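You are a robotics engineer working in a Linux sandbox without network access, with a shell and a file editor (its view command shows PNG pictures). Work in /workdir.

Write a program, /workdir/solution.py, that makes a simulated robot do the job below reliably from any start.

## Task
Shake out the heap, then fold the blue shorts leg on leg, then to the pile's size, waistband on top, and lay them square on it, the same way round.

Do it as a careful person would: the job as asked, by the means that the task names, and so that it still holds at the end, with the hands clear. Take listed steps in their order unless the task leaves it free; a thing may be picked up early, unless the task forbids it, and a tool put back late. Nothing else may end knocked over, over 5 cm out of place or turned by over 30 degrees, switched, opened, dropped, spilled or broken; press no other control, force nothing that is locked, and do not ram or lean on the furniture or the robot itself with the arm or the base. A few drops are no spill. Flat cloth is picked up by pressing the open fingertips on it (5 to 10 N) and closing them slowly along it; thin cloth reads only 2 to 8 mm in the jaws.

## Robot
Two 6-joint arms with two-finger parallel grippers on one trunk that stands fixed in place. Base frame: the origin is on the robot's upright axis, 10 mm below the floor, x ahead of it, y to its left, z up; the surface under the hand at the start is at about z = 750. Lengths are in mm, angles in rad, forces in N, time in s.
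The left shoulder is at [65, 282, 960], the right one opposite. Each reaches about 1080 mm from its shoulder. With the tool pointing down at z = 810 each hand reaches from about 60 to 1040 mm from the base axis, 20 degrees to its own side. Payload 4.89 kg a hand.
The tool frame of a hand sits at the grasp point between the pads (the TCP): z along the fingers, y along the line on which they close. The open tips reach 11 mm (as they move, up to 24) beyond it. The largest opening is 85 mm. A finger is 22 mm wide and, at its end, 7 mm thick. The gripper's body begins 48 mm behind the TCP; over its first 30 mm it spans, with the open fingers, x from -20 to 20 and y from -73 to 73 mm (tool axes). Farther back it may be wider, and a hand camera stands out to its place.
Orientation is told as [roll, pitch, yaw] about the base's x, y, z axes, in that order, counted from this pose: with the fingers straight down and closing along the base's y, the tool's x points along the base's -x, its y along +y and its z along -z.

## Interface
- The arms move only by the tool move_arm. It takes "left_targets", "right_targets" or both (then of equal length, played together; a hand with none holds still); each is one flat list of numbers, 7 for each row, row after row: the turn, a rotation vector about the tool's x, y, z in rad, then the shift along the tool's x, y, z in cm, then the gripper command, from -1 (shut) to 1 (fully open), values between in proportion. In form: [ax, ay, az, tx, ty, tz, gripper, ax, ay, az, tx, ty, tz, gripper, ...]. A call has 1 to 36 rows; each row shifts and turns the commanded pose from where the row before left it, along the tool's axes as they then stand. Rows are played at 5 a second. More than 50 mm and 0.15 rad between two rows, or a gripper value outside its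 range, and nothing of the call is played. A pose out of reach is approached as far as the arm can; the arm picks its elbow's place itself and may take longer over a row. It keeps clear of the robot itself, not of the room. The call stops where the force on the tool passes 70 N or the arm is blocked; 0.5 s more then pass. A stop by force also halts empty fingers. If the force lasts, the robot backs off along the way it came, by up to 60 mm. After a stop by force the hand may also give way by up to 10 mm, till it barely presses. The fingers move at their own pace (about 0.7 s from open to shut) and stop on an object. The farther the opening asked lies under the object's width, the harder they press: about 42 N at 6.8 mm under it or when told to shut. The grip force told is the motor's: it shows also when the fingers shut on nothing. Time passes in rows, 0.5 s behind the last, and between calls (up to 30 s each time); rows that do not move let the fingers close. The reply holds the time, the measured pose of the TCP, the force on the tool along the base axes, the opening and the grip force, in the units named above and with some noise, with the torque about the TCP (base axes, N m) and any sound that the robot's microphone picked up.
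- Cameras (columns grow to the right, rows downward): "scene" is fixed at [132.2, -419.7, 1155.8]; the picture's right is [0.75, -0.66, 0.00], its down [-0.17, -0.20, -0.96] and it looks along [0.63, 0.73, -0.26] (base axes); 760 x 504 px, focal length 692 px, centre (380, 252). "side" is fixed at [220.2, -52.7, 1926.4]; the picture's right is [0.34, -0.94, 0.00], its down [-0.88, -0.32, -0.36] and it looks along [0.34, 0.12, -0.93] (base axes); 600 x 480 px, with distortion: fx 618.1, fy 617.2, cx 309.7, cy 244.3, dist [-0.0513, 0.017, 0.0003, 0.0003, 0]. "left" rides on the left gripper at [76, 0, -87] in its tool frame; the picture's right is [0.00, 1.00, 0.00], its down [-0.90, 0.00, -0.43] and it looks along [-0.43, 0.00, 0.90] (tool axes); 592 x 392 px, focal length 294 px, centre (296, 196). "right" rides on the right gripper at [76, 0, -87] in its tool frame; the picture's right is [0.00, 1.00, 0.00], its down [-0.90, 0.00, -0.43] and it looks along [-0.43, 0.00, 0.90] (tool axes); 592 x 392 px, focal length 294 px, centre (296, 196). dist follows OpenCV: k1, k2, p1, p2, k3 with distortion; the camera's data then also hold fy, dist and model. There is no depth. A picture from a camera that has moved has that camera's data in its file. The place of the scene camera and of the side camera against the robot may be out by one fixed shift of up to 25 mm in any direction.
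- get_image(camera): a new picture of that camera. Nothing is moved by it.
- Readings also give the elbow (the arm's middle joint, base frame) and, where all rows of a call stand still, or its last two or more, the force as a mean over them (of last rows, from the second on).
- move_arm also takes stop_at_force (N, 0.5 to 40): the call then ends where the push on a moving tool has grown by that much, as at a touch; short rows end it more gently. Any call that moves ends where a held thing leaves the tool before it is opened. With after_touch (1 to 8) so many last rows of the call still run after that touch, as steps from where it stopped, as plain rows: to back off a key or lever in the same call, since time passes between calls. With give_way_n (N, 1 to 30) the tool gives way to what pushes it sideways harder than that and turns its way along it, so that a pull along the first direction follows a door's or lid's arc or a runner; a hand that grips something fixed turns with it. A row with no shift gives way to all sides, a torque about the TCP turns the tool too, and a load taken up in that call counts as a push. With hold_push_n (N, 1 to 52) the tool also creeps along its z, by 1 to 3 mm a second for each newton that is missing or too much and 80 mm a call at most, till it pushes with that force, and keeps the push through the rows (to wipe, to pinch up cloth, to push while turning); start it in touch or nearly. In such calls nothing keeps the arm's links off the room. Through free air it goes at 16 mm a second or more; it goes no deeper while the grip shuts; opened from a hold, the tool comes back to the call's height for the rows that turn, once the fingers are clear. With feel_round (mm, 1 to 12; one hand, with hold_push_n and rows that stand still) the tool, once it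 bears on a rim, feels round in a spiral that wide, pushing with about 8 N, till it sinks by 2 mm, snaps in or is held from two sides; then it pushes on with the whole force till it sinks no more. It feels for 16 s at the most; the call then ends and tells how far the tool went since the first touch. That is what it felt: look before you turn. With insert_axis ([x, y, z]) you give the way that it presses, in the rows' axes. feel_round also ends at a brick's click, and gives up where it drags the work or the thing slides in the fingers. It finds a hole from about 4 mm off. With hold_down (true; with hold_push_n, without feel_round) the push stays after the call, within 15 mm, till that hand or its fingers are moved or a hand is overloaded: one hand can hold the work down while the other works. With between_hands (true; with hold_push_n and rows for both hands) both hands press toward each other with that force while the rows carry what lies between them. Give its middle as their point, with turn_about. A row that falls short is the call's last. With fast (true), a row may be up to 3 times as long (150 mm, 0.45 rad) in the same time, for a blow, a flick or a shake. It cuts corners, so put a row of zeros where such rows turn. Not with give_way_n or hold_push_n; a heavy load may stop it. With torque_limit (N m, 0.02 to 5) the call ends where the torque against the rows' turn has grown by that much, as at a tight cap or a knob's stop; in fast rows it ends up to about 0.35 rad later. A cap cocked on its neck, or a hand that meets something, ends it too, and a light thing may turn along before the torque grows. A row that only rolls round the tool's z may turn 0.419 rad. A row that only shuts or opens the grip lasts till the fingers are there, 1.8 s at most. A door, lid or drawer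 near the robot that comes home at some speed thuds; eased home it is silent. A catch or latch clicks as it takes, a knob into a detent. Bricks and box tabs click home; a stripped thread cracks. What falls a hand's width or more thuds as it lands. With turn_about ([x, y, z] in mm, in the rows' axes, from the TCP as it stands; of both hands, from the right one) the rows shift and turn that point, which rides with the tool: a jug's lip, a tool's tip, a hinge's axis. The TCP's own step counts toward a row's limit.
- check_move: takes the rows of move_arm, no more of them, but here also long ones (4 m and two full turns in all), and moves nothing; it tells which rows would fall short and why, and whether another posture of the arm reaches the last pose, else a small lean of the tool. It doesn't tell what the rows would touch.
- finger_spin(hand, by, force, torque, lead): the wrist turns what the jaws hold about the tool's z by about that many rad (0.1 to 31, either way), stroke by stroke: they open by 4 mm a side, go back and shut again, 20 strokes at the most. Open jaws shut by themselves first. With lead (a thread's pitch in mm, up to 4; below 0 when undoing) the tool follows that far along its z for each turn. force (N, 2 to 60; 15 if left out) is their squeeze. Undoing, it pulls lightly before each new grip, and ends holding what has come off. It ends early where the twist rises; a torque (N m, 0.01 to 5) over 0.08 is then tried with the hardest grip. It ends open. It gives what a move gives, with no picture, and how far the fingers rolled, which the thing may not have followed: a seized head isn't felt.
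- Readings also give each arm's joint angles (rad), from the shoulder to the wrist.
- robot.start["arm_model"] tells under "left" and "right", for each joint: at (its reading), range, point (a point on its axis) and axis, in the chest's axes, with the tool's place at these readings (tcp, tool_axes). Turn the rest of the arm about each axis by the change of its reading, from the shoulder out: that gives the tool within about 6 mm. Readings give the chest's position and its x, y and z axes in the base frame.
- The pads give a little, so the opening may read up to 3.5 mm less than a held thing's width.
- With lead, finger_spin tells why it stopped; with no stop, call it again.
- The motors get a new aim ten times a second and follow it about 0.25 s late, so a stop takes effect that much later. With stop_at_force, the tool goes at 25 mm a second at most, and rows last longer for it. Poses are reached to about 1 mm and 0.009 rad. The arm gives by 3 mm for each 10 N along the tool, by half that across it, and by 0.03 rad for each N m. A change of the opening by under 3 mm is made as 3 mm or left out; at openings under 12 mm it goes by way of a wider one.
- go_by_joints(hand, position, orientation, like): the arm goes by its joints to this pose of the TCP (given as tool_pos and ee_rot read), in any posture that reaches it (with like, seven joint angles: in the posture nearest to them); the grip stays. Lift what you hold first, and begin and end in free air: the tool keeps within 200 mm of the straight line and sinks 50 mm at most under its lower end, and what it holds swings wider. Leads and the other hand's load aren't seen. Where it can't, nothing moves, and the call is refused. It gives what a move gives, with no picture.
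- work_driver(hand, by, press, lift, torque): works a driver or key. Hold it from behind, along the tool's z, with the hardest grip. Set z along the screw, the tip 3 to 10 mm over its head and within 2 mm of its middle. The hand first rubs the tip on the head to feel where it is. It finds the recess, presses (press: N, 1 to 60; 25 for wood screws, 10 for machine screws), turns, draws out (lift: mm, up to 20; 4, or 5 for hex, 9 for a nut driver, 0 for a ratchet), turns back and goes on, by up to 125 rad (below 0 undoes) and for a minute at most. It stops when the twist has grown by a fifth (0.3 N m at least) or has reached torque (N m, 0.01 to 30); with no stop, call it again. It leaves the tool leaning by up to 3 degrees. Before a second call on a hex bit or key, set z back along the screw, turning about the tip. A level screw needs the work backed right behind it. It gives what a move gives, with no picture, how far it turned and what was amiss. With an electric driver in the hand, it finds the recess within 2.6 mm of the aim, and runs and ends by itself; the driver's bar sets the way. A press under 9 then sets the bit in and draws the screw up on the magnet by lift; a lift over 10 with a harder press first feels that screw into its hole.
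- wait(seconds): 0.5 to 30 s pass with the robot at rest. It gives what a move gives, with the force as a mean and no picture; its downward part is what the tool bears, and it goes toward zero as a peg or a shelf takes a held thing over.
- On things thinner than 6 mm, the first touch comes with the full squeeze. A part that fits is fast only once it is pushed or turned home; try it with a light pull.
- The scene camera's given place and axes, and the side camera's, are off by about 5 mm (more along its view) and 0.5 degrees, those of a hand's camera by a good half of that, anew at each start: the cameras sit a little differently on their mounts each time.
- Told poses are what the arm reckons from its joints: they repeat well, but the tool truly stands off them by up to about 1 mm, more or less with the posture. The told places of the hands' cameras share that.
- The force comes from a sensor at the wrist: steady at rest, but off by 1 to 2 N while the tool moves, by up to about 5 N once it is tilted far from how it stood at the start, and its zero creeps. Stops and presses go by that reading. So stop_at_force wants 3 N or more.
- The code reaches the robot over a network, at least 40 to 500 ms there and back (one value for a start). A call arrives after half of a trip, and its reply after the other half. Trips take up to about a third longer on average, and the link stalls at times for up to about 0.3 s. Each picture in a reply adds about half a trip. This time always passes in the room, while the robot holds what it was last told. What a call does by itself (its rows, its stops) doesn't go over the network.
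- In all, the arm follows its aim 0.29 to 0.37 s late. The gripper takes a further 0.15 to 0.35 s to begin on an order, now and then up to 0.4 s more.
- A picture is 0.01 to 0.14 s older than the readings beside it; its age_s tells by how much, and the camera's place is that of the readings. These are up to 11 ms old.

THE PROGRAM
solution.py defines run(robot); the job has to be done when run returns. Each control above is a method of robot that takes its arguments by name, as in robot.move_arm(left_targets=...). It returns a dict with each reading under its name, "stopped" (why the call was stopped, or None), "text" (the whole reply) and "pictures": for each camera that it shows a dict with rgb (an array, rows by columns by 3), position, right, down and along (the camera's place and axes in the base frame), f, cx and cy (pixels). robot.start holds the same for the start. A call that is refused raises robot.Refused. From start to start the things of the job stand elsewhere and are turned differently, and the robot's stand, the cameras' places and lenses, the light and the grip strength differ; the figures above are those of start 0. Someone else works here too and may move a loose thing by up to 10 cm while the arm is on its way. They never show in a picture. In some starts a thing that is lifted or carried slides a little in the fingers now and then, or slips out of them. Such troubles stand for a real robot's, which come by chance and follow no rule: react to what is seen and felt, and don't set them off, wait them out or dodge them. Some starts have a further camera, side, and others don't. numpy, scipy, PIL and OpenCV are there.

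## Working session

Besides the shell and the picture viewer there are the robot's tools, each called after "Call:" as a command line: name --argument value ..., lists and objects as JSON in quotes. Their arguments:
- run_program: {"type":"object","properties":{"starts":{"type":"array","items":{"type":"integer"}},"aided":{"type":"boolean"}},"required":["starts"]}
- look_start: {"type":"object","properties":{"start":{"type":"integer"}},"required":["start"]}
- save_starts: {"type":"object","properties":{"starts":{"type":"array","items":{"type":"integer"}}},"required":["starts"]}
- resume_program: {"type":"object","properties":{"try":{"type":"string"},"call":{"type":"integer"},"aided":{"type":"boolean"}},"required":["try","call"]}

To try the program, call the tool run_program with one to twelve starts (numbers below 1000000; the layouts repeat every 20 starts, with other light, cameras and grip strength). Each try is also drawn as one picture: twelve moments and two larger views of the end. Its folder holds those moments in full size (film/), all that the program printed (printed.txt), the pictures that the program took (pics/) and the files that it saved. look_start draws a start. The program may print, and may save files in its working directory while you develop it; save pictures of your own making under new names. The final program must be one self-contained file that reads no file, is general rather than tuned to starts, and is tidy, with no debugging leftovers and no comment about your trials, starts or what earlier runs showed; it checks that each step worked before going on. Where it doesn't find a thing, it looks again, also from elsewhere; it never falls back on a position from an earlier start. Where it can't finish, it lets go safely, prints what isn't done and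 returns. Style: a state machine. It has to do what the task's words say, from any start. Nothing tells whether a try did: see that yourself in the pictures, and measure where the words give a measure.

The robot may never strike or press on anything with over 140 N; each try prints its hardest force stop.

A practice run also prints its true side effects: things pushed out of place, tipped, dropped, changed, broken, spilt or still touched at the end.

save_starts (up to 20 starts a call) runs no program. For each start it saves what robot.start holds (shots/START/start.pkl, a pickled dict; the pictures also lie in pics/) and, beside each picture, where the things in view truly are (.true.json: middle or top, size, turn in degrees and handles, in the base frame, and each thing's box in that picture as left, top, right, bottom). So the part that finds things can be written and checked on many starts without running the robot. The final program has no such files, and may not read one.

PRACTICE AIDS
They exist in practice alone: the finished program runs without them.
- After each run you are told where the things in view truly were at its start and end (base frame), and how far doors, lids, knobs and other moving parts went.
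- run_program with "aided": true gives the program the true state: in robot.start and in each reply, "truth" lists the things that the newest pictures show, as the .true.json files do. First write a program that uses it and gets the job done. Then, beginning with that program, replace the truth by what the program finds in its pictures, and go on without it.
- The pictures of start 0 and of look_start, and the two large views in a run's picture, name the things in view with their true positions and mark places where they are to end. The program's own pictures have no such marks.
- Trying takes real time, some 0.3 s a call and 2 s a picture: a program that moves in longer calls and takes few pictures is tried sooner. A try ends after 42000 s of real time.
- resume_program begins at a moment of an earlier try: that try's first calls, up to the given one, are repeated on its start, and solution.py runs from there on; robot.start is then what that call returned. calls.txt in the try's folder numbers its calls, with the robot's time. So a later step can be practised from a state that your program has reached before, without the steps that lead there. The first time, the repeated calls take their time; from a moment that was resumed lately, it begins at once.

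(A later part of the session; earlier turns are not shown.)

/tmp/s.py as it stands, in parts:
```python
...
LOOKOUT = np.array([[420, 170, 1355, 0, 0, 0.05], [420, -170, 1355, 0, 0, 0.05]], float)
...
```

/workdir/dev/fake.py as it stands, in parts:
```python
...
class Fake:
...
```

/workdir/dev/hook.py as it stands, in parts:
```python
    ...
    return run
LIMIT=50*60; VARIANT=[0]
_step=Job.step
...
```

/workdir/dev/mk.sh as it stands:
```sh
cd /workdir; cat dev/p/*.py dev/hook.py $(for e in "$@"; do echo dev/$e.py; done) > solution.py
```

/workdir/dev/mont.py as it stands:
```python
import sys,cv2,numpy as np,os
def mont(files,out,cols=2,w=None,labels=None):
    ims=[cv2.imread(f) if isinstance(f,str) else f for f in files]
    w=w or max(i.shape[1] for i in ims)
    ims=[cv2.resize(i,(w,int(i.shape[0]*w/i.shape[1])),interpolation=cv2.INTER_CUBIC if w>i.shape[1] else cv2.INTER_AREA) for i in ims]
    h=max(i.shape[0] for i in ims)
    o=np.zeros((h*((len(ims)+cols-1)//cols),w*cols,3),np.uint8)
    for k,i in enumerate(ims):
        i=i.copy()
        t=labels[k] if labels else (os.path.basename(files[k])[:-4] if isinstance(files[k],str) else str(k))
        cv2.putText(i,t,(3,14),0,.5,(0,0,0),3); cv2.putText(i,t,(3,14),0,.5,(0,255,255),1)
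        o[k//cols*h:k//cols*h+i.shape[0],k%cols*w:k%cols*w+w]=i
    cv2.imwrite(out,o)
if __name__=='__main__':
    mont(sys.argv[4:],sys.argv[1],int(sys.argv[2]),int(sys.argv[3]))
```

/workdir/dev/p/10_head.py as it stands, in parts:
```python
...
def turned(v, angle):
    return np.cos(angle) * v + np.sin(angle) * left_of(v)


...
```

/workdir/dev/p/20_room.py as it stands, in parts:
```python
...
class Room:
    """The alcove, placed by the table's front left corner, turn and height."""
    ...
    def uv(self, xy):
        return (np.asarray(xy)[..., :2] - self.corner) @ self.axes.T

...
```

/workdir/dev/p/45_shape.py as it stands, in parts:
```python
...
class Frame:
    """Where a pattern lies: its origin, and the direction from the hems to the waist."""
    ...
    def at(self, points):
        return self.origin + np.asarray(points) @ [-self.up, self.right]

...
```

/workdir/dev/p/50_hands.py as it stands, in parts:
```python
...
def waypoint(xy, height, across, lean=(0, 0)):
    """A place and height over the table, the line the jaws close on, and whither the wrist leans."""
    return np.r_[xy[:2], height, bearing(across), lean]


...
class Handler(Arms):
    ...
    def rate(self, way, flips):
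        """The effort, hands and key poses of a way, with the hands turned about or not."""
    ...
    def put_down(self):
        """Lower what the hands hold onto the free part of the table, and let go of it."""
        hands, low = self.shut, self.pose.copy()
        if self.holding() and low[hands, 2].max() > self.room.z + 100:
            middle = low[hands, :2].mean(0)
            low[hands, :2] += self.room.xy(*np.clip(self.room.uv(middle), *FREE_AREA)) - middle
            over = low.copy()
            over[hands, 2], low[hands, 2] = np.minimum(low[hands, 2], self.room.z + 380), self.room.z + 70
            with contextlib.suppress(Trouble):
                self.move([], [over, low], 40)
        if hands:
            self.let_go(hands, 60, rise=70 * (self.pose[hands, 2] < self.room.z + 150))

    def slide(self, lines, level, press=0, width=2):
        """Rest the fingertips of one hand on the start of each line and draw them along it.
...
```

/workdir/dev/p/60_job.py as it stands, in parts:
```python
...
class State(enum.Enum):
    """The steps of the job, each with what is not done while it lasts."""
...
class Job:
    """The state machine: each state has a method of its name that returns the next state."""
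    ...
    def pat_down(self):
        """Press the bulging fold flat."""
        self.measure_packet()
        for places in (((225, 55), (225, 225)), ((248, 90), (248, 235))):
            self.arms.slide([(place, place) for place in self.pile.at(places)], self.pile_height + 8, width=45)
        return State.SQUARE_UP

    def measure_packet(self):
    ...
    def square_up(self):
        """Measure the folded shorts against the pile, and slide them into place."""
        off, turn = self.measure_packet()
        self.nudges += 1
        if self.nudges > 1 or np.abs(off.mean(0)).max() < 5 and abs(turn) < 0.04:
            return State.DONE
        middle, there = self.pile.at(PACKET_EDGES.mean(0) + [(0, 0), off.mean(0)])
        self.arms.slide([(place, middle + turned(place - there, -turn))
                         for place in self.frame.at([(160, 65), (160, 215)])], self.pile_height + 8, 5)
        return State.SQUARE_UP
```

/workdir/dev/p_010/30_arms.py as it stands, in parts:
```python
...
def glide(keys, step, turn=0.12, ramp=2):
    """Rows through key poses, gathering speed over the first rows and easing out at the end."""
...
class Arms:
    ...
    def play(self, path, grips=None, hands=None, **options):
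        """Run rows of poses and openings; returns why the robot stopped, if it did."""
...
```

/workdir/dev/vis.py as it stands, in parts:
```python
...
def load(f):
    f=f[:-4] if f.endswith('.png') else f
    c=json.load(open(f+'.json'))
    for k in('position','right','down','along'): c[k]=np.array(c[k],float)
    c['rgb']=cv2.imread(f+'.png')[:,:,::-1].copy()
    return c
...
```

```bash
cd /workdir/dev; cat t13.py; cat lib.py; cat fake.py; cat brief.py; cat packs.py; ls ../runs | tail -30
```

```text
"""kinematic feasibility of every state in all layouts, with made-up outlines"""
from lib import *
import fake,traceback
L=pickle.load(open('/workdir/dev/layouts.pkl','rb'))
which=sys.argv[1].split(','); ks=[int(a) for a in sys.argv[2:]] or range(20)
import lib
def job(k):
    r,p=L[k]; f=fake.Fake(0); f.pics=lambda s,c:None; J=Job(f); R=J.room=J.arms.room=Room(*r); J.pile=Frame(*p); J.pile_height=42; A=J.arms
    A.play(glide([A.pose,LOOKOUT],40),(85,85)); A.views=lambda h:[None]
    lib.cloth_region=lambda v,z:J.mock; lib.find_pile=lambda *a:J.pile; lib.creasing=lambda *a:.5
    return J,A,R
def show(J,poly): J.mock=J.region=filled(poly); J.ring=outline(J.region)
def tr(fn):
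    try: fn(); return 'ok'
    except Trouble as e: return '/'.join(f.name for f in traceback.extract_tb(e.__traceback__)[-3:])
for k in ks:
    out=[]
    if 'touch' in which:
        J,A,R=job(k); out.append(tr(lambda:(A.touch(1,R.xy(130,880),22),A.touch(0,J.pile.at((150,215)),75),A.look(LOOKOUT))))
    if 'trail' in which:
      for i in (0,1):
        for tail in (0,60,300):
            J,A,R=job(k)
            def go():
                hands,keys=A.plan([w for c in R.axes for w in J.trail_ways(i,waypoint(R.xy(400,650),10,c),230)]); A.pinch(hands,keys[0],60); J.by_corner=tail>0
                J.trail_out()
                if not tail: return A.look(LOOKOUT)
                a,b=(R.xy(*p) for p in TRAILS[i][1:]); d=unit(b-a); show(J,np.array([a+tail*d,b+80*left_of(d),b-80*left_of(d)]))
                try: J.take_tail()
                except Trouble as e:
                    if 'far corners' not in str(e): raise
                if tail==60: J.spread_by_hems(); A.look(LOOKOUT)
                else: A.gather(); A.let_go([i],60,rise=0); J.trail_out(); A.put_down()
            out.append(tr(go))
    if 'waist' in which:
        for u,a in ((150,np.pi),(560,0)):
            J,A,R=job(k); F=Frame(*R.xy(u,720),R.yaw+a); J.grips=[waypoint(F.at((12,s*165)),10,F.up) for s in(-1,1)]; A.stretch=lambda m:335
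            out.append(tr(J.spread_by_waist)); lane=R.uv(A.pose).mean(0)[1]
        for u,dv in ((510,15),(540,-15),(570,15)):
            J,A,R=job(k); J.frame=Frame(*R.xy(u,lane+dv),R.yaw); show(J,J.frame.at(WHOLE)); out.append(tr(lambda:(J.fold_legs(),A.look(LOOKOUT))))
        out.append(int(lane))
    if 'hems' in which:
        J,A,R=job(k); J.frame=Frame(*R.xy(550,740),R.yaw); show(J,J.frame.at(WHOLE*(1,.9))); J.grips=corner_grips(*J.corners(LENGTH,-HEM,-1)); A.stretch=lambda m:580; out.append(tr(lambda:(J.take_hems(),J.spread_by_hems())))
    if 'smooth' in which:
        for v in (765,560):
            J,A,R=job(k); J.frame=Frame(*R.xy(545,v),R.yaw); show(J,J.frame.at(HALF)); out.append(tr(J.smooth))
    if 'pile' in which:
        J,A,R=job(k); show(J,Frame(*R.xy(545,560),R.yaw).at(HALF)); pass
        out.append(tr(lambda:(J.fold_onto_pile(),J.pat_down(),J.view_over_pile())))
    if 'square' in which:
        for P in (PACKET*(1,.9),PACKET+(20,-15),PACKET+(-20,15)):
            J,A,R=job(k); show(J,J.pile.at(P)); out.append(tr(J.square_up))
    print(k,*out,flush=True)
import glob,json,sys,pickle,time
sys.path.insert(0,'/workdir/dev')
from vis import load
from mont import mont
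for f in sorted(glob.glob('/workdir/dev/p/*.py')): exec(compile(open(f).read(),f,'exec'))
np.set_printoptions(precision=2,suppress=True,linewidth=170)
def pose_from_cam(c):
    A=np.array([[0,1,0],[-.9028,0,-.43],[-.43,0,.9028]])
    R=np.array([c['right'],c['down'],c['along']]).T@A
    p=c['position']-R@np.array([76.4,0,-86.6]); T=Rotation.from_matrix(R@TOOL_DOWN); yaw=wrap(2*np.arctan2(*T.as_quat()[2:]))
    return np.r_[p,yaw,(Rotation.from_rotvec(-yaw*UP)*T).as_rotvec()[:2]]
def up(im): return np.ascontiguousarray(np.clip(im,0,255).astype(np.uint8)[::-1,::-1,::-1])
def px(xy): c=cell_of(xy); return (int(round(GRID.shape[1]-1-c[1])),int(round(GRID.shape[0]-1-c[0])))
def read_look(f):
    d=pickle.load(open(f,'rb'))
    for v in d['views']: v['rgb']=cv2.imdecode(v['png'],1)
    d['V']=[View(v,h,d['poses']) for v,h in zip(d['views'],d['hands'])]
    d['R']=Room(*d['room']) if d['room'] else None
    return d
def uvmap(view,R,h,u0,u1,v0,v1,s=1.0,grid=0,gain=1.0):
    """picture in room axes: far up, left left"""
    U,V=np.meshgrid(np.arange(u1,u0,-s),np.arange(v0,v1,s),indexing='ij')
    P=np.dstack([R.xy(U,V),np.full(U.shape,R.z+h)])
    im=cv2.remap(view.rgb,view.project(P).astype(np.float32),None,cv2.INTER_CUBIC)
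    im=np.ascontiguousarray(np.clip(im*gain,0,255).astype(np.uint8)[...,::-1])
    if grid:
        for u in range(int(np.ceil(u0/grid))*grid,int(u1),grid):
            for v in range(int(np.ceil(v0/grid))*grid,int(v1),grid):
                cv2.drawMarker(im,(int((v-v0)/s),int((u1-u)/s)),(0,255,255),0,5)
            cv2.putText(im,str(u),(0,int((u1-u)/s)),0,.35,(0,0,0))
        for v in range(int(np.ceil(v0/grid))*grid,int(v1),grid): cv2.putText(im,str(v),(int((v-v0)/s),10),0,.35,(0,0,0))
    return im
def why(R,pose):
    n=len(RADII); names=[]
    for h in 'LR': names+=[h+' strain '+s for s in('far','near','radius','sing','yaw')]+[f'{h} room {i}' for i in range(n)]+[f'{h} table {i}' for i in range(n-4)]+[f'{h} self {i}' for i in range(7)]
    names+=[f'mutual {i}' for i in range(n)]
    c=crowding(R,pose); return [(names[i],int(c[i])) for i in np.argsort(-c)[:3] if c[i]>1]
def log(*a): pass
VARIANT=[1]
"""kinematic stand-in for the robot: replays stored survey pictures, to catch code errors"""
import sys,glob,pickle,os,json,numpy as np
sys.path.insert(0,'/workdir/dev')
from vis import load
from scipy.spatial.transform import Rotation as Rt
R0=np.diag([-1.,1,-1])
class Fake:
    class Refused(Exception): pass
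    def __init__(s,st,pics=None):
        s.start=pickle.load(open(f'/workdir/shots/{st%20}/start.pkl','rb')); s.st=st; s.t=0; s.pics=pics
        s.start['truth']=json.load(open(f'/workdir/shots/{st%20}/pics/000_side.true.json'))['things']
        s.p={h:np.array(s.start[h+'_tool_pos']) for h in('left','right')}; s.R={h:R0.copy() for h in s.p}; s.o={h:85 for h in s.p}
    def move_arm(s,**k):
        r=dict(stopped=None,text=''); n=0
        for h in s.p:
            rows=np.array(k.get(h+'_targets',[])).reshape(-1,7); n=max(n,len(rows)); assert len(rows)<=36
            m=3 if k.get('fast') else 1
            assert not(k.get('fast') and 'hold_push_n' in k)
            for w in rows:
                assert np.linalg.norm(w[:3])<=.15*m and np.linalg.norm(w[3:6])<=5*m and abs(w[6])<=1,w
                s.p[h]=s.p[h]+s.R[h]@w[3:6]*10; s.R[h]=s.R[h]@Rt.from_rotvec(w[:3]).as_matrix(); s.o[h]=max(4,(w[6]+1)*42.5)
                if 'stop_at_force' in k and (s.p[h][2]<756 or len(rows)<9): r['stopped']='the force on the tool changed'; break
            b=np.array([60,420 if h=='left' else -420]); a=np.arctan2(*(s.p[h][:2]-b)[::-1])
            r.update({h+'_tool_pos':s.p[h].tolist(),h+'_ee_rot':Rt.from_matrix(s.R[h]@R0).as_euler('xyz').tolist(),h+'_contact_force':[0,0,0],h+'_mean force':[0,0,0],h+'_opening':s.o[h],h+'_finger_force':0,h+'_joint angles':[-a if h=='left' else a]})
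        s.t+=n*.2+.8; r['time']=s.t
        return r
    def get_image(s,camera):
        if s.pics: return dict(pictures={camera:s.pics(s,camera)})
        f=sorted(glob.glob(f'/workdir/runs/003_start{s.st}/pics/*{camera}.png')); return dict(pictures={camera:load(f[min(1,len(f)-1)])})
if __name__=='__main__':
    os.makedirs('/tmp/fk',exist_ok=True); os.chdir('/tmp/fk'); os.system('rm -f /tmp/fk/*')
    looks=[a for a in sys.argv[1:] if a.endswith('pkl')]
    def pics(s,camera):
        import cv2
        if camera=='scene': return None
        if s.t!=getattr(s,'seen',None): s.k=getattr(s,'k',-1)+1; s.seen=s.t
        d=pickle.load(open('/workdir/'+looks[min(max(getattr(s,'k',0),0),len(looks)-1)],'rb')); v=d['views'][camera=='right']; v['rgb']=cv2.imdecode(v['png'],1); return v
    for st in [a for a in sys.argv[1:] if a.isdigit()]:
        G={}; exec(compile(open('/workdir/solution.py').read(),'/workdir/solution.py','exec'),G); f=Fake(int(st),pics if looks else None); G['run'](f); print(st,'t',round(f.t))
"""brief.py logs...: one line per action with jaw openings"""
import sys,re
for f in sys.argv[1:]:
    print('\n==',f.split('/')[-2],end='')
    for l in open(f):
        if l.startswith('#'):
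            o=[float(x) for x in re.findall(r' o([\d.]+)',l)]
            key=[x>0 for x in o if x<25]
            if min(o)<25 and ('hold_push' in l or not all(key) or 'STOP' in l and 'stop_at' not in l or 'stop_at' in l): print(' '+('P' if 'hold_push' in l else '')+'/'.join('%.1f'%x for x in o if x<25)+('!' if 'STOP' in l and 'stop_at' not in l else ''),end='')
        elif l.startswith('LOOK'): print(" L"+l.split()[1],end='')
        elif l.startswith("STATE"): print(("\n " if l.split()[1] in("INSPECT",) else " |")+"".join(w[0] for w in l.split()[1].lower().split("_")),end=""); last=None
        elif l[:4].isupper() and l[0]!=' ': print(' '+re.sub(r'(\.\d\d)\d+',r'\1',l.split('[')[0].strip())[:70],end='')
"""packs.py OUT COLS W dirs/pkls: last look at the pile, with the pile's outline, plus the scene crop"""
from lib import *
def pile_of(d):
    l=read_look(d+'/look02.pkl'); return find_pile(l['V'][0],l['R'],l['R'].z+42)[0]
def true_pile(st):
    T=[t for f in glob.glob(f'/workdir/shots/{st%20}/pics/*.true.json') for t in json.load(open(f))['things'] if t['name']=='folded shorts']
    t=max(T,key=lambda t:t['centre'][2]); a=np.radians(t['yaw']+90); return Frame(*np.array(t['centre'][:2])-Frame(0,0,a).at((133.5,154)),a)
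def pack(f,scene=None):
    st=int(f.split('start')[1].split('/')[0].split('_')[0]); G=true_pile(st); d=read_look(f); R=d['R']; v=d['V'][0]
    S,W=np.mgrid[-70:350:1.1,-70:400:1.1]; P=np.dstack([G.at(np.dstack([S,W])),np.full(S.shape,R.z+52)])
    g=np.median(v.rgb[v.blue()][:,2])
    im=np.ascontiguousarray(np.clip(cv2.remap(v.rgb,v.project(P).astype(np.float32),None,cv2.INTER_CUBIC)*165/g,0,255).astype(np.uint8)[...,::-1])
    cv2.polylines(im,[((PACKET[:,::-1]+70)/1.1).astype(np.int32)],True,(0,255,255))
    t=d['truth']
    if t:
        for p,c in zip(t['own_corners']+[t['neck']],[(0,255,0)]*2+[(0,0,255)]*2+[(255,0,255)]): cv2.circle(im,((G.own(np.array(p[:2]))[::-1]+70)/1.1).astype(int).tolist(),4,c,1)
        cv2.putText(im,'h %d'%(t['top_z']-R.z-42),(340,15),0,.55,(0,0,255),2)
    return im
def side(f,h=60):
    st=int(f.split('start')[1].split('/')[0].split('_')[0]); G=true_pile(st); c=load(f)
    p=np.array([c['right'],c['down'],c['along']])@(np.r_[G.at((133,154)),742+h]-c['position']); x,y=c['cx']+c['f']*p[0]/p[2],c['cy']+c['f']*p[1]/p[2]; r=240*c['f']/p[2]
    return cv2.resize(cv2.getRectSubPix(np.ascontiguousarray(c['rgb'][...,::-1]).astype(np.uint8),(int(2*r),int(r)),(x,y)),(428,214),interpolation=cv2.INTER_CUBIC)
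if __name__=='__main__':
    ims=[]
    for a in sys.argv[4:]:
        if a.endswith('pkl'): ims.append(pack(a))
        elif a.endswith('png'): ims.append(side(a))
        else:
            im=pack(sorted(glob.glob(a+'/look*.pkl'))[-1]); sc=sorted(glob.glob(a+'/pics/*scene.png'))
            ims.append(np.vstack([im,side(sc[-1])]) if sc else im)
    mont(ims,sys.argv[1],int(sys.argv[2]),int(sys.argv[3]),[a.split('runs/')[1].replace('_start','_').replace('look','').replace('.pkl','') for a in sys.argv[4:]])
009_start46
009_start47
009_start48
009_start49
009_start50
009_start51
010_start52
010_start53
010_start54
010_start55
010_start56
010_start57
010_start58
010_start59
010_start60
010_start61
010_start62
010_start64
011_start63
011_start65
011_start66
011_start67
011_start68
011_start69
011_start70
011_start71
011_start75
011_start77
011_start79
011_start81
```

```bash
cd /workdir; ls runs/011_start63 | head -50; tail -5 runs/011_start63/log.txt | cut -c1-250; cat runs/011_start63/printed.txt | head; python3 -c "
import json,glob
d=json.load(open('shots/3/pics/000_side.true.json'))
for t in d['things']:
    if 'shorts' in t['name']: print(t)
print([k for k in d])
"
```

```text
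calls.txt
film
film.png
log.txt
look01.pkl
look02.pkl
look03.pkl
look04.pkl
look05.pkl
look06.pkl
look07.pkl
look08.pkl
look09.pkl
look10.pkl
look11.pkl
look12.pkl
look13.pkl
look14.pkl
look15.pkl
look16.pkl
look17.pkl
look18.pkl
look19.pkl
look20.pkl
pics
printed.txt
solution.py
#209 t573.2 w6772 n10 {'fast': True}  | l [520, 320, 1252] F[0.9, -0.4, -0.5] o85.1 | r [418, -166, 1380] F[-0.9, 0.0, -0.1] o85.1
      T [[556, 249, 811], [525, 225, 792], [633, 343, 792], [596, 376, 791], [585, 504, 810]] 0.28 854.0
LOOK 20 call 210
PACKET [  7.87  -9.61   7.78 -18.53] turn -0.10 share 0.80 hem 279
#212 t576.4 w6776 n4 {'fast': True}  | l [420, 169, 1378] F[0.8, -0.1, -0.5] o85.1
{'name': 'blue shorts', 'centre': [655.0, -40.0, 779.0], 'corners': [[619.0, 105.0, 818.0], [507.0, -79.0, 749.0], [766.0, -168.0, 779.0], [743.0, 43.0, 765.0]], 'top_z': 843.0, 'own_corners': [[671.0, -90.0, 749.0], [689.0, 22.0, 749.0], [714.0, 11.0, 777.0], [705.0, -67.0, 749.0]], 'lies_open': 0.21, 'neck': [642.0, 45.0, 797.0], 'box': [306, 198, 525, 387]}
{'name': 'folded shorts', 'centre': [508.0, 337.0, 781.0], 'size': [317.0, 278.0, 16.0], 'yaw': -78.0, 'tilt': 0, 'foot_top_z': [773.0, 789.0], 'box': [0, 101, 244, 312]}
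{'name': 'folded shorts', 'centre': [502.0, 334.0, 764.0], 'size': [317.0, 278.0, 16.0], 'yaw': -81.0, 'tilt': 0, 'foot_top_z': [754.0, 775.0], 'box': [120, 102, 249, 316]}
['time_s', 'things']
```

```bash
cd /workdir/dev; cat > t16.py <<'E'
from lib import *
import fake
L=pickle.load(open('/workdir/dev/layouts.pkl','rb'))
for k in [int(a) for a in sys.argv[1:]]:
    r,p=L[k]; f=fake.Fake(0); J=Job(f); R=J.room=J.arms.room=Room(*r); P=Frame(*p); A=J.arms
    A.play(glide([A.pose,LOOKOUT],40),(85,85))
    print(k,R.uv(P.origin),P.origin,round(P.angle-R.yaw,2))
    for sw in ((200,55),(225,55),(225,80),(248,90),(248,120),(225,225),(248,235)):
        out=[]
        for i in (0,1):
            for c in R.axes:
                e=min(A.rate({i:[waypoint(P.at(sw),58,c)]*2},(fl,))[0] for fl in (0,np.pi)); out.append('%.2f'%e)
        print('  ',sw,*out)
E
OMP_NUM_THREADS=1 python3 t16.py 11 15 19
```

```text
11 [307.61  72.72] [526.27 560.62] 0.11
   (200, 55) 0.98 inf 0.61 1.17
   (225, 55) inf inf 0.50 0.85
   (225, 80) inf 0.93 0.32 0.26
   (248, 90) inf 0.53 0.22 0.00
   (248, 120) 1.19 0.23 0.22 0.00
   (225, 225) 0.22 0.00 0.22 0.00
   (248, 235) 0.22 0.00 0.22 0.00
15 [311.49  53.67] [525.26 530.55] 0.01
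   (200, 55) inf inf 0.63 2.28
   (225, 55) inf inf 0.56 2.01
   (225, 80) inf inf 0.37 0.52
   (248, 90) inf inf 0.25 0.00
   (248, 120) inf 1.68 0.25 0.00
   (225, 225) 0.59 0.15 0.24 0.00
   (248, 235) 0.75 0.26 0.24 0.00
19 [299.36  39.15] [550.86 587.41] 0.17
   (200, 55) 0.29 0.06 0.99 inf
   (225, 55) 0.24 0.01 0.88 inf
   (225, 80) 0.25 0.02 0.69 inf
   (248, 90) 0.69 0.17 0.53 2.06
   (248, 120) 0.81 0.16 0.32 0.36
   (225, 225) 0.24 0.01 0.24 0.00
   (248, 235) 0.24 0.01 0.24 0.00
```

```bash
cd /workdir/dev; python3 - <<'E'
s=open('p/60_job.py').read()
s=s.replace("""            self.arms.slide([(place, place) for place in self.pile.at(places)], self.pile_height + 8, width=45)
        return State.SQUARE_UP
""","""            lines = [(place, place) for place in self.pile.at(places)]
            try:
                self.arms.slide(lines, self.pile_height + 8, width=45)
            except Trouble:
                for line in lines:
                    self.arms.slide([line], self.pile_height + 8, width=45)
        return State.SQUARE_UP
""")
s=s.replace("""        self.arms.slide([(place, middle + turned(place - there, -turn))
                         for place in self.frame.at([(160, 65), (160, 215)])], self.pile_height + 8, 5)
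""","""        with contextlib.suppress(Trouble):
            self.arms.slide([(place, middle + turned(place - there, -turn))
                             for place in self.frame.at([(140, 75), (160, 215)])], self.pile_height + 8, 5)
""")
open('p/60_job.py','w').write(s)
E
sed -i 's/^LIMIT=50\*60/LIMIT=75*60/' hook.py
sh mk.sh; (OMP_NUM_THREADS=1 timeout 550 python3 t13.py pile,square 11 19 3 & OMP_NUM_THREADS=1 timeout 550 python3 t13.py pile,square 15 7 ; wait)
```

```text
11 ok ok ok ok
15 ok ok ok ok
19 ok ok ok ok
7 ok ok ok ok
3 ok ok ok ok
```

Call:
run_program --starts '[72,73,74,76,78,80,82,84,87,91,95,97]' --aided true

```text
start 72: the program ran to its end; ended at 392 s after 143 calls; force stops 0; side effects: none; picture: runs/012_start72/film.png
truly, at the start (base frame, mm): blue shorts middle [625.0, 82.0, 769.0], its own corners (two of the hem, then the upper outer ends) [[601.0, 128.0, 740.0], [602.0, 15.0, 740.0], [576.0, 21.0, 767.0], [571.0, 99.0, 740.0]], the middle of its top edge [653.0, 0.0, 788.0], 21% lying open; letter box door of flat 7 middle [626.0, -503.0, 1005.0], turned to 0.0 degrees (shut 0.0, open 88.0); letter flap of flat 7 middle [626.0, -503.0, 1038.0], turned to -0.0 degrees (shut 0.0, open 80.0); letter box door of flat 5 middle [626.0, -503.0, 1130.0], turned to 0.0 degrees (shut 0.0, open 88.0); letter box lock of flat 7 middle [528.0, -526.0, 988.0], turned to 0.0 degrees (shut 0.0, open 90.0); letter flap of flat 5 middle [626.0, -503.0, 1163.0], turned to -0.0 degrees (shut 0.0, open 80.0); letter box lock of flat 5 middle [528.0, -526.0, 1113.0], turned to 0.0 degrees (shut 0.0, open 90.0); folded shorts middle [457.0, 430.0, 771.0], turned -69.0 degrees; folded shorts middle [453.0, 426.0, 755.0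], turned -71.0 degrees; work board middle [463.0, 430.0, 743.0], turned -70.0 degrees; letter box door of flat 8 middle [357.0, -528.0, 1005.0], turned to 0.0 degrees (shut 0.0, open 88.0); letter flap of flat 8 middle [358.0, -529.0, 1038.0], turned to -0.0 degrees (shut 0.0, open 80.0); letter box door of flat 6 middle [357.0, -528.0, 1130.0], turned to 0.0 degrees (shut 0.0, open 88.0); letter flap of flat 6 middle [358.0, -529.0, 1163.0], turned to -0.0 degrees (shut 0.0, open 80.0); guest towel middle [891.0, -420.0, 762.0], its own corners [[851.0, -425.0, 741.0], [983.0, -490.0, 741.0], [1000.0, -363.0, 741.0], [733.0, -423.0, 741.0]], 26% lying open
truly, at the end (base frame, mm): blue shorts middle [796.0, 54.0, 751.0], its own corners (two of the hem, then the upper outer ends) [[808.0, -230.0, 755.0], [590.0, 187.0, 740.0], [847.0, 287.0, 759.0], [946.0, 63.0, 741.0]], the middle of its top edge [868.0, 200.0, 751.0], 49% lying open; letter flap of flat 6 middle [358.0, -529.0, 1163.0], turned to -0.0 degrees (shut 0.0, open 80.0); letter box door of flat 6 middle [357.0, -528.0, 1130.0], turned to 0.0 degrees (shut 0.0, open 88.0); letter flap of flat 5 middle [626.0, -503.0, 1163.0], turned to -0.0 degrees (shut 0.0, open 80.0)
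truly, parts that move: letter box door of flat 7 turns from 0 (shut) to 88 (open) degrees: 0 at the start, 0 to 0 on the way, 0 at the end; letter flap of flat 7 turns from 0 (shut) to 80 (open) degrees: -0 at the start, -0 to -0 on the way, -0 at the end; letter box door of flat 5 turns from 0 (shut) to 88 (open) degrees: 0 at the start, 0 to 0 on the way, 0 at the end; letter box lock of flat 7 turns from 0 (shut) to 90 (open) degrees: 0 at the start, 0 to 0 on the way, 0 at the end; letter flap of flat 5 turns from 0 (shut) to 80 (open) degrees: -0 at the start, -0 to -0 on the way, -0 at the end; letter box lock of flat 5 turns from 0 (shut) to 90 (open) degrees: 0 at the start, 0 to 0 on the way, 0 at the end; letter box door of flat 8 turns from 0 (shut) to 88 (open) degrees: 0 at the start, 0 to 0 on the way, 0 at the end; letter flap of flat 8 turns from 0 (shut) to 80 (open) degrees: -0 at the start, -0 to -0 on the way, -0 at the end
dev time up

start 73: the program ran to its end; ended at 328 s after 124 calls; force stops 0; side effects: none; picture: runs/012_start73/film.png
truly, at the start (base frame, mm): blue shorts middle [610.0, -26.0, 779.0], its own corners (two of the hem, then the upper outer ends) [[630.0, -75.0, 750.0], [639.0, 38.0, 750.0], [665.0, 30.0, 777.0], [662.0, -49.0, 750.0]], the middle of its top edge [590.0, 57.0, 798.0], 21% lying open; folded shorts middle [446.0, 331.0, 781.0], turned -101.0 degrees; folded shorts middle [441.0, 329.0, 765.0], turned -104.0 degrees; work board middle [451.0, 328.0, 753.0], turned -102.0 degrees
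truly, at the end (base frame, mm): blue shorts middle [565.0, -174.0, 754.0], its own corners (two of the hem, then the upper outer ends) [[340.0, -38.0, 771.0], [304.0, -432.0, 754.0], [775.0, -358.0, 777.0], [792.0, 5.0, 769.0]], the middle of its top edge [798.0, -177.0, 755.0], 79% lying open
truly, parts that move: letter box door of flat 8 turns from 0 (shut) to 88 (open) degrees: 0 at the start, 0 to 0 on the way, 0 at the end; letter box lock of flat 7 turns from 0 (shut) to 90 (open) degrees: 0 at the start, 0 to 0 on the way, 0 at the end; letter box door of flat 7 turns from 0 (shut) to 88 (open) degrees: 0 at the start, 0 to 0 on the way, 0 at the end; letter flap of flat 7 turns from 0 (shut) to 80 (open) degrees: -0 at the start, -0 to -0 on the way, -0 at the end; letter box door of flat 5 turns from 0 (shut) to 88 (open) degrees: 0 at the start, 0 to 0 on the way, 0 at the end
dev time up

start 74: the program ran to its end; ended at 411 s after 177 calls; force stops 0; side effects: none; picture: runs/012_start74/film.png
truly, at the start (base frame, mm): blue shorts middle [615.0, 52.0, 767.0], its own corners (two of the hem, then the upper outer ends) [[664.0, 43.0, 735.0], [652.0, 160.0, 735.0], [543.0, 167.0, 738.0], [525.0, 18.0, 736.0]], the middle of its top edge [590.0, 126.0, 735.0], 18% lying open; letter box door of flat 5 middle [577.0, -507.0, 1125.0], turned to 0.0 degrees (shut 0.0, open 88.0); letter flap of flat 7 middle [578.0, -508.0, 1034.0], turned to -0.0 degrees (shut 0.0, open 80.0); letter flap of flat 5 middle [578.0, -508.0, 1159.0], turned to -0.0 degrees (shut 0.0, open 80.0); letter box door of flat 7 middle [577.0, -507.0, 1000.0], turned to 0.0 degrees (shut 0.0, open 88.0); letter box lock of flat 5 middle [478.0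, -526.0, 1108.0], turned to 0.0 degrees (shut 0.0, open 90.0); folded shorts middle [433.0, 435.0, 767.0], turned -89.0 degrees; folded shorts middle [426.0, 424.0, 750.0], turned -91.0 degrees; letter box lock of flat 7 middle [478.0, -526.0, 983.0], turned to 0.0 degrees (shut 0.0, open 90.0); work board middle [439.0, 433.0, 738.0], turned -90.0 degrees
truly, at the end (base frame, mm): blue shorts middle [400.0, 452.0, 786.0], its own corners (two of the hem, then the upper outer ends) [[460.0, 319.0, 791.0], [424.0, 274.0, 773.0], [557.0, 377.0, 786.0], [557.0, 430.0, 783.0]], the middle of its top edge [555.0, 563.0, 793.0], 31% lying open; letter flap of flat 5 middle [578.0, -508.0, 1159.0], turned to -0.0 degrees (shut 0.0, open 80.0); letter box door of flat 6 middle [308.0, -521.0, 1125.0], turned to 0.0 degrees (shut 0.0, open 88.0); letter box door of flat 5 middle [577.0, -507.0, 1125.0], turned to 0.0 degrees (shut 0.0, open 88.0); letter box lock of flat 5 middle [478.0, -526.0, 1108.0], turned to 0.0 degrees (shut 0.0, open 90.0)
truly, parts that move: letter box door of flat 5 turns from 0 (shut) to 88 (open) degrees: 0 at the start, 0 to 0 on the way, 0 at the end; letter flap of flat 7 turns from 0 (shut) to 80 (open) degrees: -0 at the start, -0 to -0 on the way, -0 at the end; letter flap of flat 5 turns from 0 (shut) to 80 (open) degrees: -0 at the start, -0 to -0 on the way, -0 at the end; letter box door of flat 7 turns from 0 (shut) to 88 (open) degrees: 0 at the start, 0 to 0 on the way, 0 at the end; letter box lock of flat 5 turns from 0 (shut) to 90 (open) degrees: 0 at the start, 0 to 0 on the way, 0 at the end; letter box lock of flat 7 turns from 0 (shut) to 90 (open) degrees: 0 at the start, 0 to 0 on the way, 0 at the end; letter box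 door of flat 6 turns from 0 (shut) to 88 (open) degrees: 0 at the start, 0 to 0 on the way, 0 at the end; letter box door of flat 8 turns from 0 (shut) to 88 (open) degrees: 0 at the start, 0 to 0 on the way, 0 at the end

start 76: the program ran to its end; ended at 391 s after 156 calls; force stops 0; side effects: none; picture: runs/012_start76/film.png
truly, at the start (base frame, mm): blue shorts middle [629.0, 6.0, 774.0], its own corners (two of the hem, then the upper outer ends) [[648.0, -43.0, 744.0], [660.0, 70.0, 744.0], [685.0, 61.0, 772.0], [681.0, -17.0, 744.0]], the middle of its top edge [611.0, 90.0, 792.0], 21% lying open; folded shorts middle [471.0, 365.0, 776.0], turned -86.0 degrees; folded shorts middle [465.0, 355.0, 759.0], turned -89.0 degrees; work board middle [476.0, 363.0, 747.0], turned -87.0 degrees; letter box door of flat 7 middle [538.0, -562.0, 1009.0], turned to 0.0 degrees (shut 0.0, open 88.0)
truly, at the end (base frame, mm): blue shorts middle [424.0, 372.0, 794.0], its own corners (two of the hem, then the upper outer ends) [[503.0, 257.0, 803.0], [478.0, 221.0, 785.0], [586.0, 311.0, 790.0], [555.0, 377.0, 803.0]], the middle of its top edge [562.0, 497.0, 802.0], 30% lying open
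truly, parts that move: letter box door of flat 7 turns from 0 (shut) to 88 (open) degrees: 0 at the start, 0 to 0 on the way, 0 at the end; letter box door of flat 8 turns from 0 (shut) to 88 (open) degrees: 0 at the start, 0 to 0 on the way, 0 at the end; letter box lock of flat 7 turns from 0 (shut) to 90 (open) degrees: 0 at the start, 0 to 0 on the way, 0 at the end; letter flap of flat 8 turns from 0 (shut) to 80 (open) degrees: -0 at the start, -0 to -0 on the way, -0 at the end; letter flap of flat 7 turns from 0 (shut) to 80 (open) degrees: -0 at the start, -0 to -0 on the way, -0 at the end; letter box door of flat 5 turns from 0 (shut) to 88 (open) degrees: 0 at the start, 0 to 0 on the way, 0 at the end; letter flap of flat 5 turns from 0 (shut) to 80 (open) degrees: -0 at the start, -0 to -0 on the way, -0 at the end

start 78: the program ran to its end; ended at 300 s after 133 calls; force stops 0; side effects: none; picture: runs/012_start78/film.png
truly, at the start (base frame, mm): blue shorts middle [615.0, -28.0, 769.0], its own corners (two of the hem, then the upper outer ends) [[599.0, 22.0, 739.0], [581.0, -90.0, 739.0], [556.0, -79.0, 767.0], [565.0, -2.0, 739.0]], the middle of its top edge [628.0, -113.0, 788.0], 21% lying open; folded shorts middle [476.0, 335.0, 771.0], turned -89.0 degrees; folded shorts middle [470.0, 326.0, 755.0], turned -91.0 degrees; work board middle [482.0, 333.0, 742.0], turned -90.0 degrees
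truly, at the end (base frame, mm): blue shorts middle [434.0, 347.0, 788.0], its own corners (two of the hem, then the upper outer ends) [[475.0, 206.0, 781.0], [505.0, 183.0, 787.0], [587.0, 312.0, 786.0], [581.0, 279.0, 794.0]], the middle of its top edge [588.0, 458.0, 797.0], 31% lying open
truly, parts that move: letter box door of flat 8 turns from 0 (shut) to 88 (open) degrees: 0 at the start, 0 to 0 on the way, 0 at the end; letter box lock of flat 7 turns from 0 (shut) to 90 (open) degrees: 0 at the start, 0 to 0 on the way, 0 at the end; letter box door of flat 7 turns from 0 (shut) to 88 (open) degrees: 0 at the start, 0 to 0 on the way, 0 at the end; letter flap of flat 7 turns from 0 (shut) to 80 (open) degrees: -0 at the start, -0 to -0 on the way, -0 at the end; letter box door of flat 5 turns from 0 (shut) to 88 (open) degrees: 0 at the start, 0 to 0 on the way, 0 at the end; letter flap of flat 8 turns from 0 (shut) to 80 (open) degrees: -0 at the start, -0 to -0 on the way, -0 at the end

start 80: the program ran to its end; ended at 380 s after 156 calls; force stops 0; side effects: none; picture: runs/012_start80/film.png
truly, at the start (base frame, mm): blue shorts middle [625.0, 84.0, 769.0], its own corners (two of the hem, then the upper outer ends) [[602.0, 130.0, 740.0], [600.0, 17.0, 740.0], [574.0, 24.0, 767.0], [571.0, 102.0, 740.0]], the middle of its top edge [651.0, 2.0, 788.0], 21% lying open; folded shorts middle [436.0, 412.0, 771.0], turned -79.0 degrees; folded shorts middle [432.0, 403.0, 755.0], turned -81.0 degrees; work board middle [441.0, 411.0, 743.0], turned -80.0 degrees
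truly, at the end (base frame, mm): blue shorts middle [395.0, 418.0, 790.0], its own corners (two of the hem, then the upper outer ends) [[472.0, 312.0, 800.0], [445.0, 278.0, 782.0], [556.0, 376.0, 785.0], [550.0, 428.0, 792.0]], the middle of its top edge [528.0, 555.0, 798.0], 31% lying open; letter box door of flat 6 middle [344.0, -521.0, 1130.0], turned to 0.0 degrees (shut 0.0, open 88.0); letter flap of flat 5 middle [614.0, -501.0, 1163.0], turned to -0.0 degrees (shut 0.0, open 80.0); letter box lock of flat 5 middle [515.0, -522.0, 1113.0], turned to 0.0 degrees (shut 0.0, open 90.0)
truly, parts that move: letter box door of flat 6 turns from 0 (shut) to 88 (open) degrees: 0 at the start, 0 to 0 on the way, 0 at the end; letter flap of flat 5 turns from 0 (shut) to 80 (open) degrees: -0 at the start, -0 to -0 on the way, -0 at the end; letter box door of flat 8 turns from 0 (shut) to 88 (open) degrees: 0 at the start, 0 to 0 on the way, 0 at the end; letter box lock of flat 7 turns from 0 (shut) to 90 (open) degrees: 0 at the start, 0 to 0 on the way, 0 at the end; letter flap of flat 8 turns from 0 (shut) to 80 (open) degrees: -0 at the start, -0 to -0 on the way, -0 at the end; letter box door of flat 7 turns from 0 (shut) to 88 (open) degrees: 0 at the start, 0 to 0 on the way, 0 at the end; letter flap of flat 7 turns from 0 (shut) to 80 (open) degrees: -0 at the start, -0 to -0 on the way, -0 at the end; letter box lock of flat 5 turns from 0 (shut) to 90 (open) degrees: 0 at the start, 0 to 0 on the way, 0 at the end

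start 82: the program ran to its end; ended at 378 s after 147 calls; force stops 0; side effects: none; picture: runs/012_start82/film.png
truly, at the start (base frame, mm): blue shorts middle [653.0, 76.0, 770.0], its own corners (two of the hem, then the upper outer ends) [[677.0, 29.0, 741.0], [677.0, 142.0, 741.0], [703.0, 136.0, 768.0], [707.0, 58.0, 741.0]], the middle of its top edge [626.0, 157.0, 789.0], 21% lying open; folded shorts middle [396.0, 392.0, 773.0], turned -83.0 degrees; folded shorts middle [390.0, 378.0, 756.0], turned -86.0 degrees; work board middle [401.0, 390.0, 744.0], turned -85.0 degrees; letter box door of flat 7 middle [624.0, -499.0, 1006.0], turned to 0.0 degrees (shut 0.0, open 88.0); work board middle [860.0, 246.0, 1364.0], turned -85.0 degrees
truly, at the end (base frame, mm): blue shorts middle [354.0, 404.0, 790.0], its own corners (two of the hem, then the upper outer ends) [[418.0, 258.0, 785.0], [449.0, 262.0, 795.0], [513.0, 399.0, 792.0], [517.0, 359.0, 792.0]], the middle of its top edge [488.0, 539.0, 800.0], 31% lying open; letter box door of flat 6 middle [355.0, -524.0, 1131.0], turned to 0.0 degrees (shut 0.0, open 88.0); letter flap of flat 5 middle [624.0, -500.0, 1165.0], turned to -0.0 degrees (shut 0.0, open 80.0); work board middle [860.0, 246.0, 1364.0], turned -85.0 degrees
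truly, parts that move: letter box door of flat 7 turns from 0 (shut) to 88 (open) degrees: 0 at the start, 0 to 0 on the way, 0 at the end; letter box door of flat 6 turns from 0 (shut) to 88 (open) degrees: 0 at the start, 0 to 0 on the way, 0 at the end; letter flap of flat 5 turns from 0 (shut) to 80 (open) degrees: -0 at the start, -0 to -0 on the way, -0 at the end; letter box door of flat 8 turns from 0 (shut) to 88 (open) degrees: 0 at the start, 0 to 0 on the way, 0 at the end; letter box lock of flat 7 turns from 0 (shut) to 90 (open) degrees: 0 at the start, 0 to 0 on the way, 0 at the end; letter flap of flat 8 turns from 0 (shut) to 80 (open) degrees: -0 at the start, -0 to -0 on the way, -0 at the end; letter box lock of flat 8 turns from 0 (shut) to 90 (open) degrees: 0 at the start, 0 to 0 on the way, 0 at the end; letter flap of flat 7 turns from 0 (shut) to 80 (open) degrees: -0 at the start, -0 to -0 on the way, -0 at the end

start 84: the program ran to its end; ended at 354 s after 147 calls; force stops 0; side effects: none; picture: runs/012_start84/film.png
truly, at the start (base frame, mm): blue shorts middle [630.0, -33.0, 776.0], its own corners (two of the hem, then the upper outer ends) [[678.0, -48.0, 744.0], [682.0, 69.0, 744.0], [575.0, 91.0, 747.0], [537.0, -55.0, 745.0]], the middle of its top edge [616.0, 44.0, 744.0], 18% lying open; folded shorts middle [475.0, 376.0, 776.0], turned -98.0 degrees; folded shorts middle [466.0, 368.0, 759.0], turned -101.0 degrees; letter flap of flat 7 middle [519.0, -583.0, 1043.0], turned to -0.0 degrees (shut 0.0, open 80.0); letter box door of flat 7 middle [519.0, -582.0, 1009.0], turned to 0.0 degrees (shut 0.0, open 88.0); work board middle [480.0, 373.0, 747.0], turned -99.0 degrees; letter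 box door of flat 5 middle [519.0, -582.0, 1134.0], turned to 0.0 degrees (shut 0.0, open 88.0); letter flap of flat 5 middle [519.0, -583.0, 1168.0], turned to -0.0 degrees (shut 0.0, open 80.0); letter box lock of flat 5 middle [418.0, -587.0, 1117.0], turned to 0.0 degrees (shut 0.0, open 90.0); letter box lock of flat 7 middle [418.0, -587.0, 992.0], turned to 0.0 degrees (shut 0.0, open 90.0); letter flap of flat 8 middle [250.0, -560.0, 1043.0], turned to -0.0 degrees (shut 0.0, open 80.0)
truly, at the end (base frame, mm): blue shorts middle [426.0, 397.0, 793.0], its own corners (two of the hem, then the upper outer ends) [[490.0, 242.0, 790.0], [460.0, 223.0, 794.0], [562.0, 309.0, 793.0], [588.0, 364.0, 798.0]], the middle of its top edge [592.0, 489.0, 806.0], 31% lying open
truly, parts that move: letter flap of flat 7 turns from 0 (shut) to 80 (open) degrees: -0 at the start, -0 to -0 on the way, -0 at the end; letter box door of flat 7 turns from 0 (shut) to 88 (open) degrees: 0 at the start, 0 to 0 on the way, 0 at the end; letter box door of flat 5 turns from 0 (shut) to 88 (open) degrees: 0 at the start, 0 to 0 on the way, 0 at the end; letter flap of flat 5 turns from 0 (shut) to 80 (open) degrees: -0 at the start, -0 to -0 on the way, -0 at the end; letter box lock of flat 5 turns from 0 (shut) to 90 (open) degrees: 0 at the start, 0 to 0 on the way, 0 at the end; letter box lock of flat 7 turns from 0 (shut) to 90 (open) degrees: 0 at the start, 0 to 0 on the way, 0 at the end; letter flap of flat 8 turns from 0 (shut) to 80 (open) degrees: -0 at the start, -0 to -0 on the way, -0 at the end; letter box door of flat 8 turns from 0 (shut) to 88 (open) degrees: 0 at the start, 0 to 0 on the way, 0 at the end

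start 87: the program ran to its end; ended at 349 s after 147 calls; force stops 0; side effects: none; picture: runs/012_start87/film.png
truly, at the start (base frame, mm): blue shorts middle [644.0, -90.0, 771.0], its own corners (two of the hem, then the upper outer ends) [[629.0, -39.0, 742.0], [608.0, -150.0, 742.0], [583.0, -139.0, 769.0], [594.0, -62.0, 742.0]], the middle of its top edge [654.0, -175.0, 790.0], 21% lying open; letter box door of flat 5 middle [529.0, -662.0, 1132.0], turned to 0.0 degrees (shut 0.0, open 88.0); letter flap of flat 7 middle [529.0, -663.0, 1040.0], turned to -0.0 degrees (shut 0.0, open 80.0); letter box door of flat 7 middle [529.0, -662.0, 1007.0], turned to 0.0 degrees (shut 0.0, open 88.0); letter box lock of flat 7 middle [428.0, -666.0, 990.0], turned to 0.0 degrees (shut 0.0, open 90.0); folded shorts middle [545.0, 272.0, 773.0], turned -104.0 degrees; folded shorts middle [539.0, 269.0, 757.0], turned -107.0 degrees; work board middle [550.0, 268.0, 745.0], turned -106.0 degrees
truly, at the end (base frame, mm): blue shorts middle [498.0, 306.0, 788.0], its own corners (two of the hem, then the upper outer ends) [[499.0, 152.0, 786.0], [520.0, 132.0, 791.0], [661.0, 244.0, 791.0], [640.0, 218.0, 795.0]], the middle of its top edge [677.0, 391.0, 808.0], 31% lying open
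truly, parts that move: letter box door of flat 5 turns from 0 (shut) to 88 (open) degrees: 0 at the start, 0 to 0 on the way, 0 at the end; letter flap of flat 7 turns from 0 (shut) to 80 (open) degrees: -0 at the start, -0 to -0 on the way, -0 at the end; letter box door of flat 7 turns from 0 (shut) to 88 (open) degrees: 0 at the start, 0 to 0 on the way, 0 at the end; letter box lock of flat 7 turns from 0 (shut) to 90 (open) degrees: 0 at the start, 0 to 0 on the way, 0 at the end; letter box door of flat 8 turns from 0 (shut) to 88 (open) degrees: 0 at the start, 0 to 0 on the way, 0 at the end

start 91: the program ran to its end; ended at 313 s after 120 calls; force stops 0; side effects: none; picture: runs/012_start91/film.png
truly, at the start (base frame, mm): blue shorts middle [673.0, 36.0, 774.0], its own corners (two of the hem, then the upper outer ends) [[698.0, -10.0, 744.0], [697.0, 103.0, 744.0], [723.0, 97.0, 772.0], [728.0, 19.0, 744.0]], the middle of its top edge [646.0, 118.0, 793.0], 21% lying open; folded shorts middle [426.0, 385.0, 776.0], turned -78.0 degrees; folded shorts middle [422.0, 375.0, 760.0], turned -80.0 degrees; work board middle [432.0, 383.0, 747.0], turned -79.0 degrees
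truly, at the end (base frame, mm): blue shorts middle [632.0, -92.0, 749.0], its own corners (two of the hem, then the upper outer ends) [[362.0, 39.0, 765.0], [486.0, -361.0, 747.0], [886.0, -233.0, 756.0], [817.0, 54.0, 757.0]], the middle of its top edge [860.0, -43.0, 752.0], 78% lying open
truly, parts that move: letter box door of flat 8 turns from 0 (shut) to 88 (open) degrees: 0 at the start, 0 to 0 on the way, 0 at the end; letter box lock of flat 7 turns from 0 (shut) to 90 (open) degrees: 0 at the start, 0 to 0 on the way, 0 at the end; letter flap of flat 8 turns from 0 (shut) to 80 (open) degrees: -0 at the start, -0 to -0 on the way, -0 at the end; letter box lock of flat 8 turns from 0 (shut) to 90 (open) degrees: 0 at the start, 0 to 0 on the way, 0 at the end; letter box door of flat 7 turns from 0 (shut) to 88 (open) degrees: 0 at the start, 0 to 0 on the way, 0 at the end; letter flap of flat 7 turns from 0 (shut) to 80 (open) degrees: -0 at the start, -0 to -0 on the way, -0 at the end; letter box door of flat 5 turns from 0 (shut) to 88 (open) degrees: 0 at the start, 0 to 0 on the way, 0 at the end; letter flap of flat 5 turns from 0 (shut) to 80 (open) degrees: -0 at the start, -0 to -0 on the way, -0 at the end
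dev time up

start 95: the program ran to its end; ended at 306 s after 141 calls; force stops 0; side effects: none; picture: runs/012_start95/film.png
truly, at the start (base frame, mm): blue shorts middle [586.0, -12.0, 764.0], its own corners (two of the hem, then the upper outer ends) [[566.0, 36.0, 734.0], [557.0, -77.0, 734.0], [531.0, -68.0, 762.0], [534.0, 10.0, 734.0]], the middle of its top edge [606.0, -96.0, 782.0], 21% lying open; folded shorts middle [392.0, 377.0, 766.0], turned -89.0 degrees; folded shorts middle [385.0, 363.0, 749.0], turned -92.0 degrees; work board middle [397.0, 375.0, 737.0], turned -90.0 degrees
truly, at the end (base frame, mm): blue shorts middle [351.0, 392.0, 786.0], its own corners (two of the hem, then the upper outer ends) [[359.0, 234.0, 776.0], [416.0, 233.0, 778.0], [508.0, 377.0, 788.0], [511.0, 357.0, 787.0]], the middle of its top edge [485.0, 537.0, 796.0], 31% lying open
truly, parts that move: letter box door of flat 8 turns from 0 (shut) to 88 (open) degrees: 0 at the start, 0 to 0 on the way, 0 at the end; letter box lock of flat 7 turns from 0 (shut) to 90 (open) degrees: 0 at the start, 0 to 0 on the way, 0 at the end; letter box door of flat 7 turns from 0 (shut) to 88 (open) degrees: 0 at the start, 0 to 0 on the way, 0 at the end; letter flap of flat 7 turns from 0 (shut) to 80 (open) degrees: -0 at the start, -0 to -0 on the way, -0 at the end; letter box door of flat 5 turns from 0 (shut) to 88 (open) degrees: 0 at the start, 0 to 0 on the way, 0 at the end

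start 97: the program ran to its end; ended at 396 s after 176 calls; force stops 0; side effects: none; picture: runs/012_start97/film.png
truly, at the start (base frame, mm): blue shorts middle [641.0, -57.0, 781.0], its own corners (two of the hem, then the upper outer ends) [[688.0, -72.0, 749.0], [694.0, 45.0, 749.0], [588.0, 68.0, 753.0], [547.0, -76.0, 751.0]], the middle of its top edge [628.0, 21.0, 750.0], 18% lying open; letter box door of flat 7 middle [519.0, -603.0, 1015.0], turned to 0.0 degrees (shut 0.0, open 88.0); letter flap of flat 7 middle [519.0, -604.0, 1048.0], turned to -0.0 degrees (shut 0.0, open 80.0); letter box door of flat 5 middle [519.0, -603.0, 1140.0], turned to 0.0 degrees (shut 0.0, open 88.0); letter box lock of flat 7 middle [418.0, -607.0, 998.0], turned to 0.0 degrees (shut 0.0, open 90.0); letter flap of flat 5 middle [519.0, -604.0, 1173.0], turned to -0.0 degrees (shut 0.0, open 80.0); letter box lock of flat 5 middle [418.0, -607.0, 1123.0], turned to 0.0 degrees (shut 0.0, open 90.0); folded shorts middle [493.0, 390.0, 781.0], turned -96.0 degrees; folded shorts middle [484.0, 378.0, 765.0], turned -99.0 degrees; work board middle [499.0, 387.0, 753.0], turned -97.0 degrees; letter box door of flat 8 middle [251.0, -576.0, 1015.0], turned to 0.0 degrees (shut 0.0, open 88.0); letter flap of flat 8 middle [251.0, -577.0, 1048.0], turned to -0.0 degrees (shut 0.0, open 80.0); letter box door of flat 6 middle [251.0, -576.0, 1140.0], turned to 0.0 degrees (shut 0.0, open 88.0); letter flap of flat 6 middle [251.0, -577.0, 1173.0], turned to -0.0 degrees (shut 0.0, open 80.0); guest towel middle [795.0, -574.0, 772.0], its own corners [[754.0, -571.0, 751.0], [872.0, -660.0, 751.0], [913.0, -539.0, 751.0], [640.0, -546.0, 751.0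]], 26% lying open
truly, at the end (base frame, mm): blue shorts middle [461.0, 407.0, 799.0], its own corners (two of the hem, then the upper outer ends) [[498.0, 255.0, 791.0], [463.0, 249.0, 791.0], [615.0, 321.0, 806.0], [611.0, 347.0, 792.0]], the middle of its top edge [638.0, 504.0, 807.0], 32% lying open
truly, parts that move: letter box door of flat 7 turns from 0 (shut) to 88 (open) degrees: 0 at the start, 0 to 0 on the way, 0 at the end; letter flap of flat 7 turns from 0 (shut) to 80 (open) degrees: -0 at the start, -0 to -0 on the way, -0 at the end; letter box door of flat 5 turns from 0 (shut) to 88 (open) degrees: 0 at the start, 0 to 0 on the way, 0 at the end; letter box lock of flat 7 turns from 0 (shut) to 90 (open) degrees: 0 at the start, 0 to 0 on the way, 0 at the end; letter flap of flat 5 turns from 0 (shut) to 80 (open) degrees: -0 at the start, -0 to -0 on the way, -0 at the end; letter box lock of flat 5 turns from 0 (shut) to 90 (open) degrees: 0 at the start, 0 to 0 on the way, 0 at the end; letter box door of flat 8 turns from 0 (shut) to 88 (open) degrees: 0 at the start, 0 to 0 on the way, 0 at the end; letter flap of flat 8 turns from 0 (shut) to 80 (open) degrees: -0 at the start, -0 to -0 on the way, -0 at the end
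```

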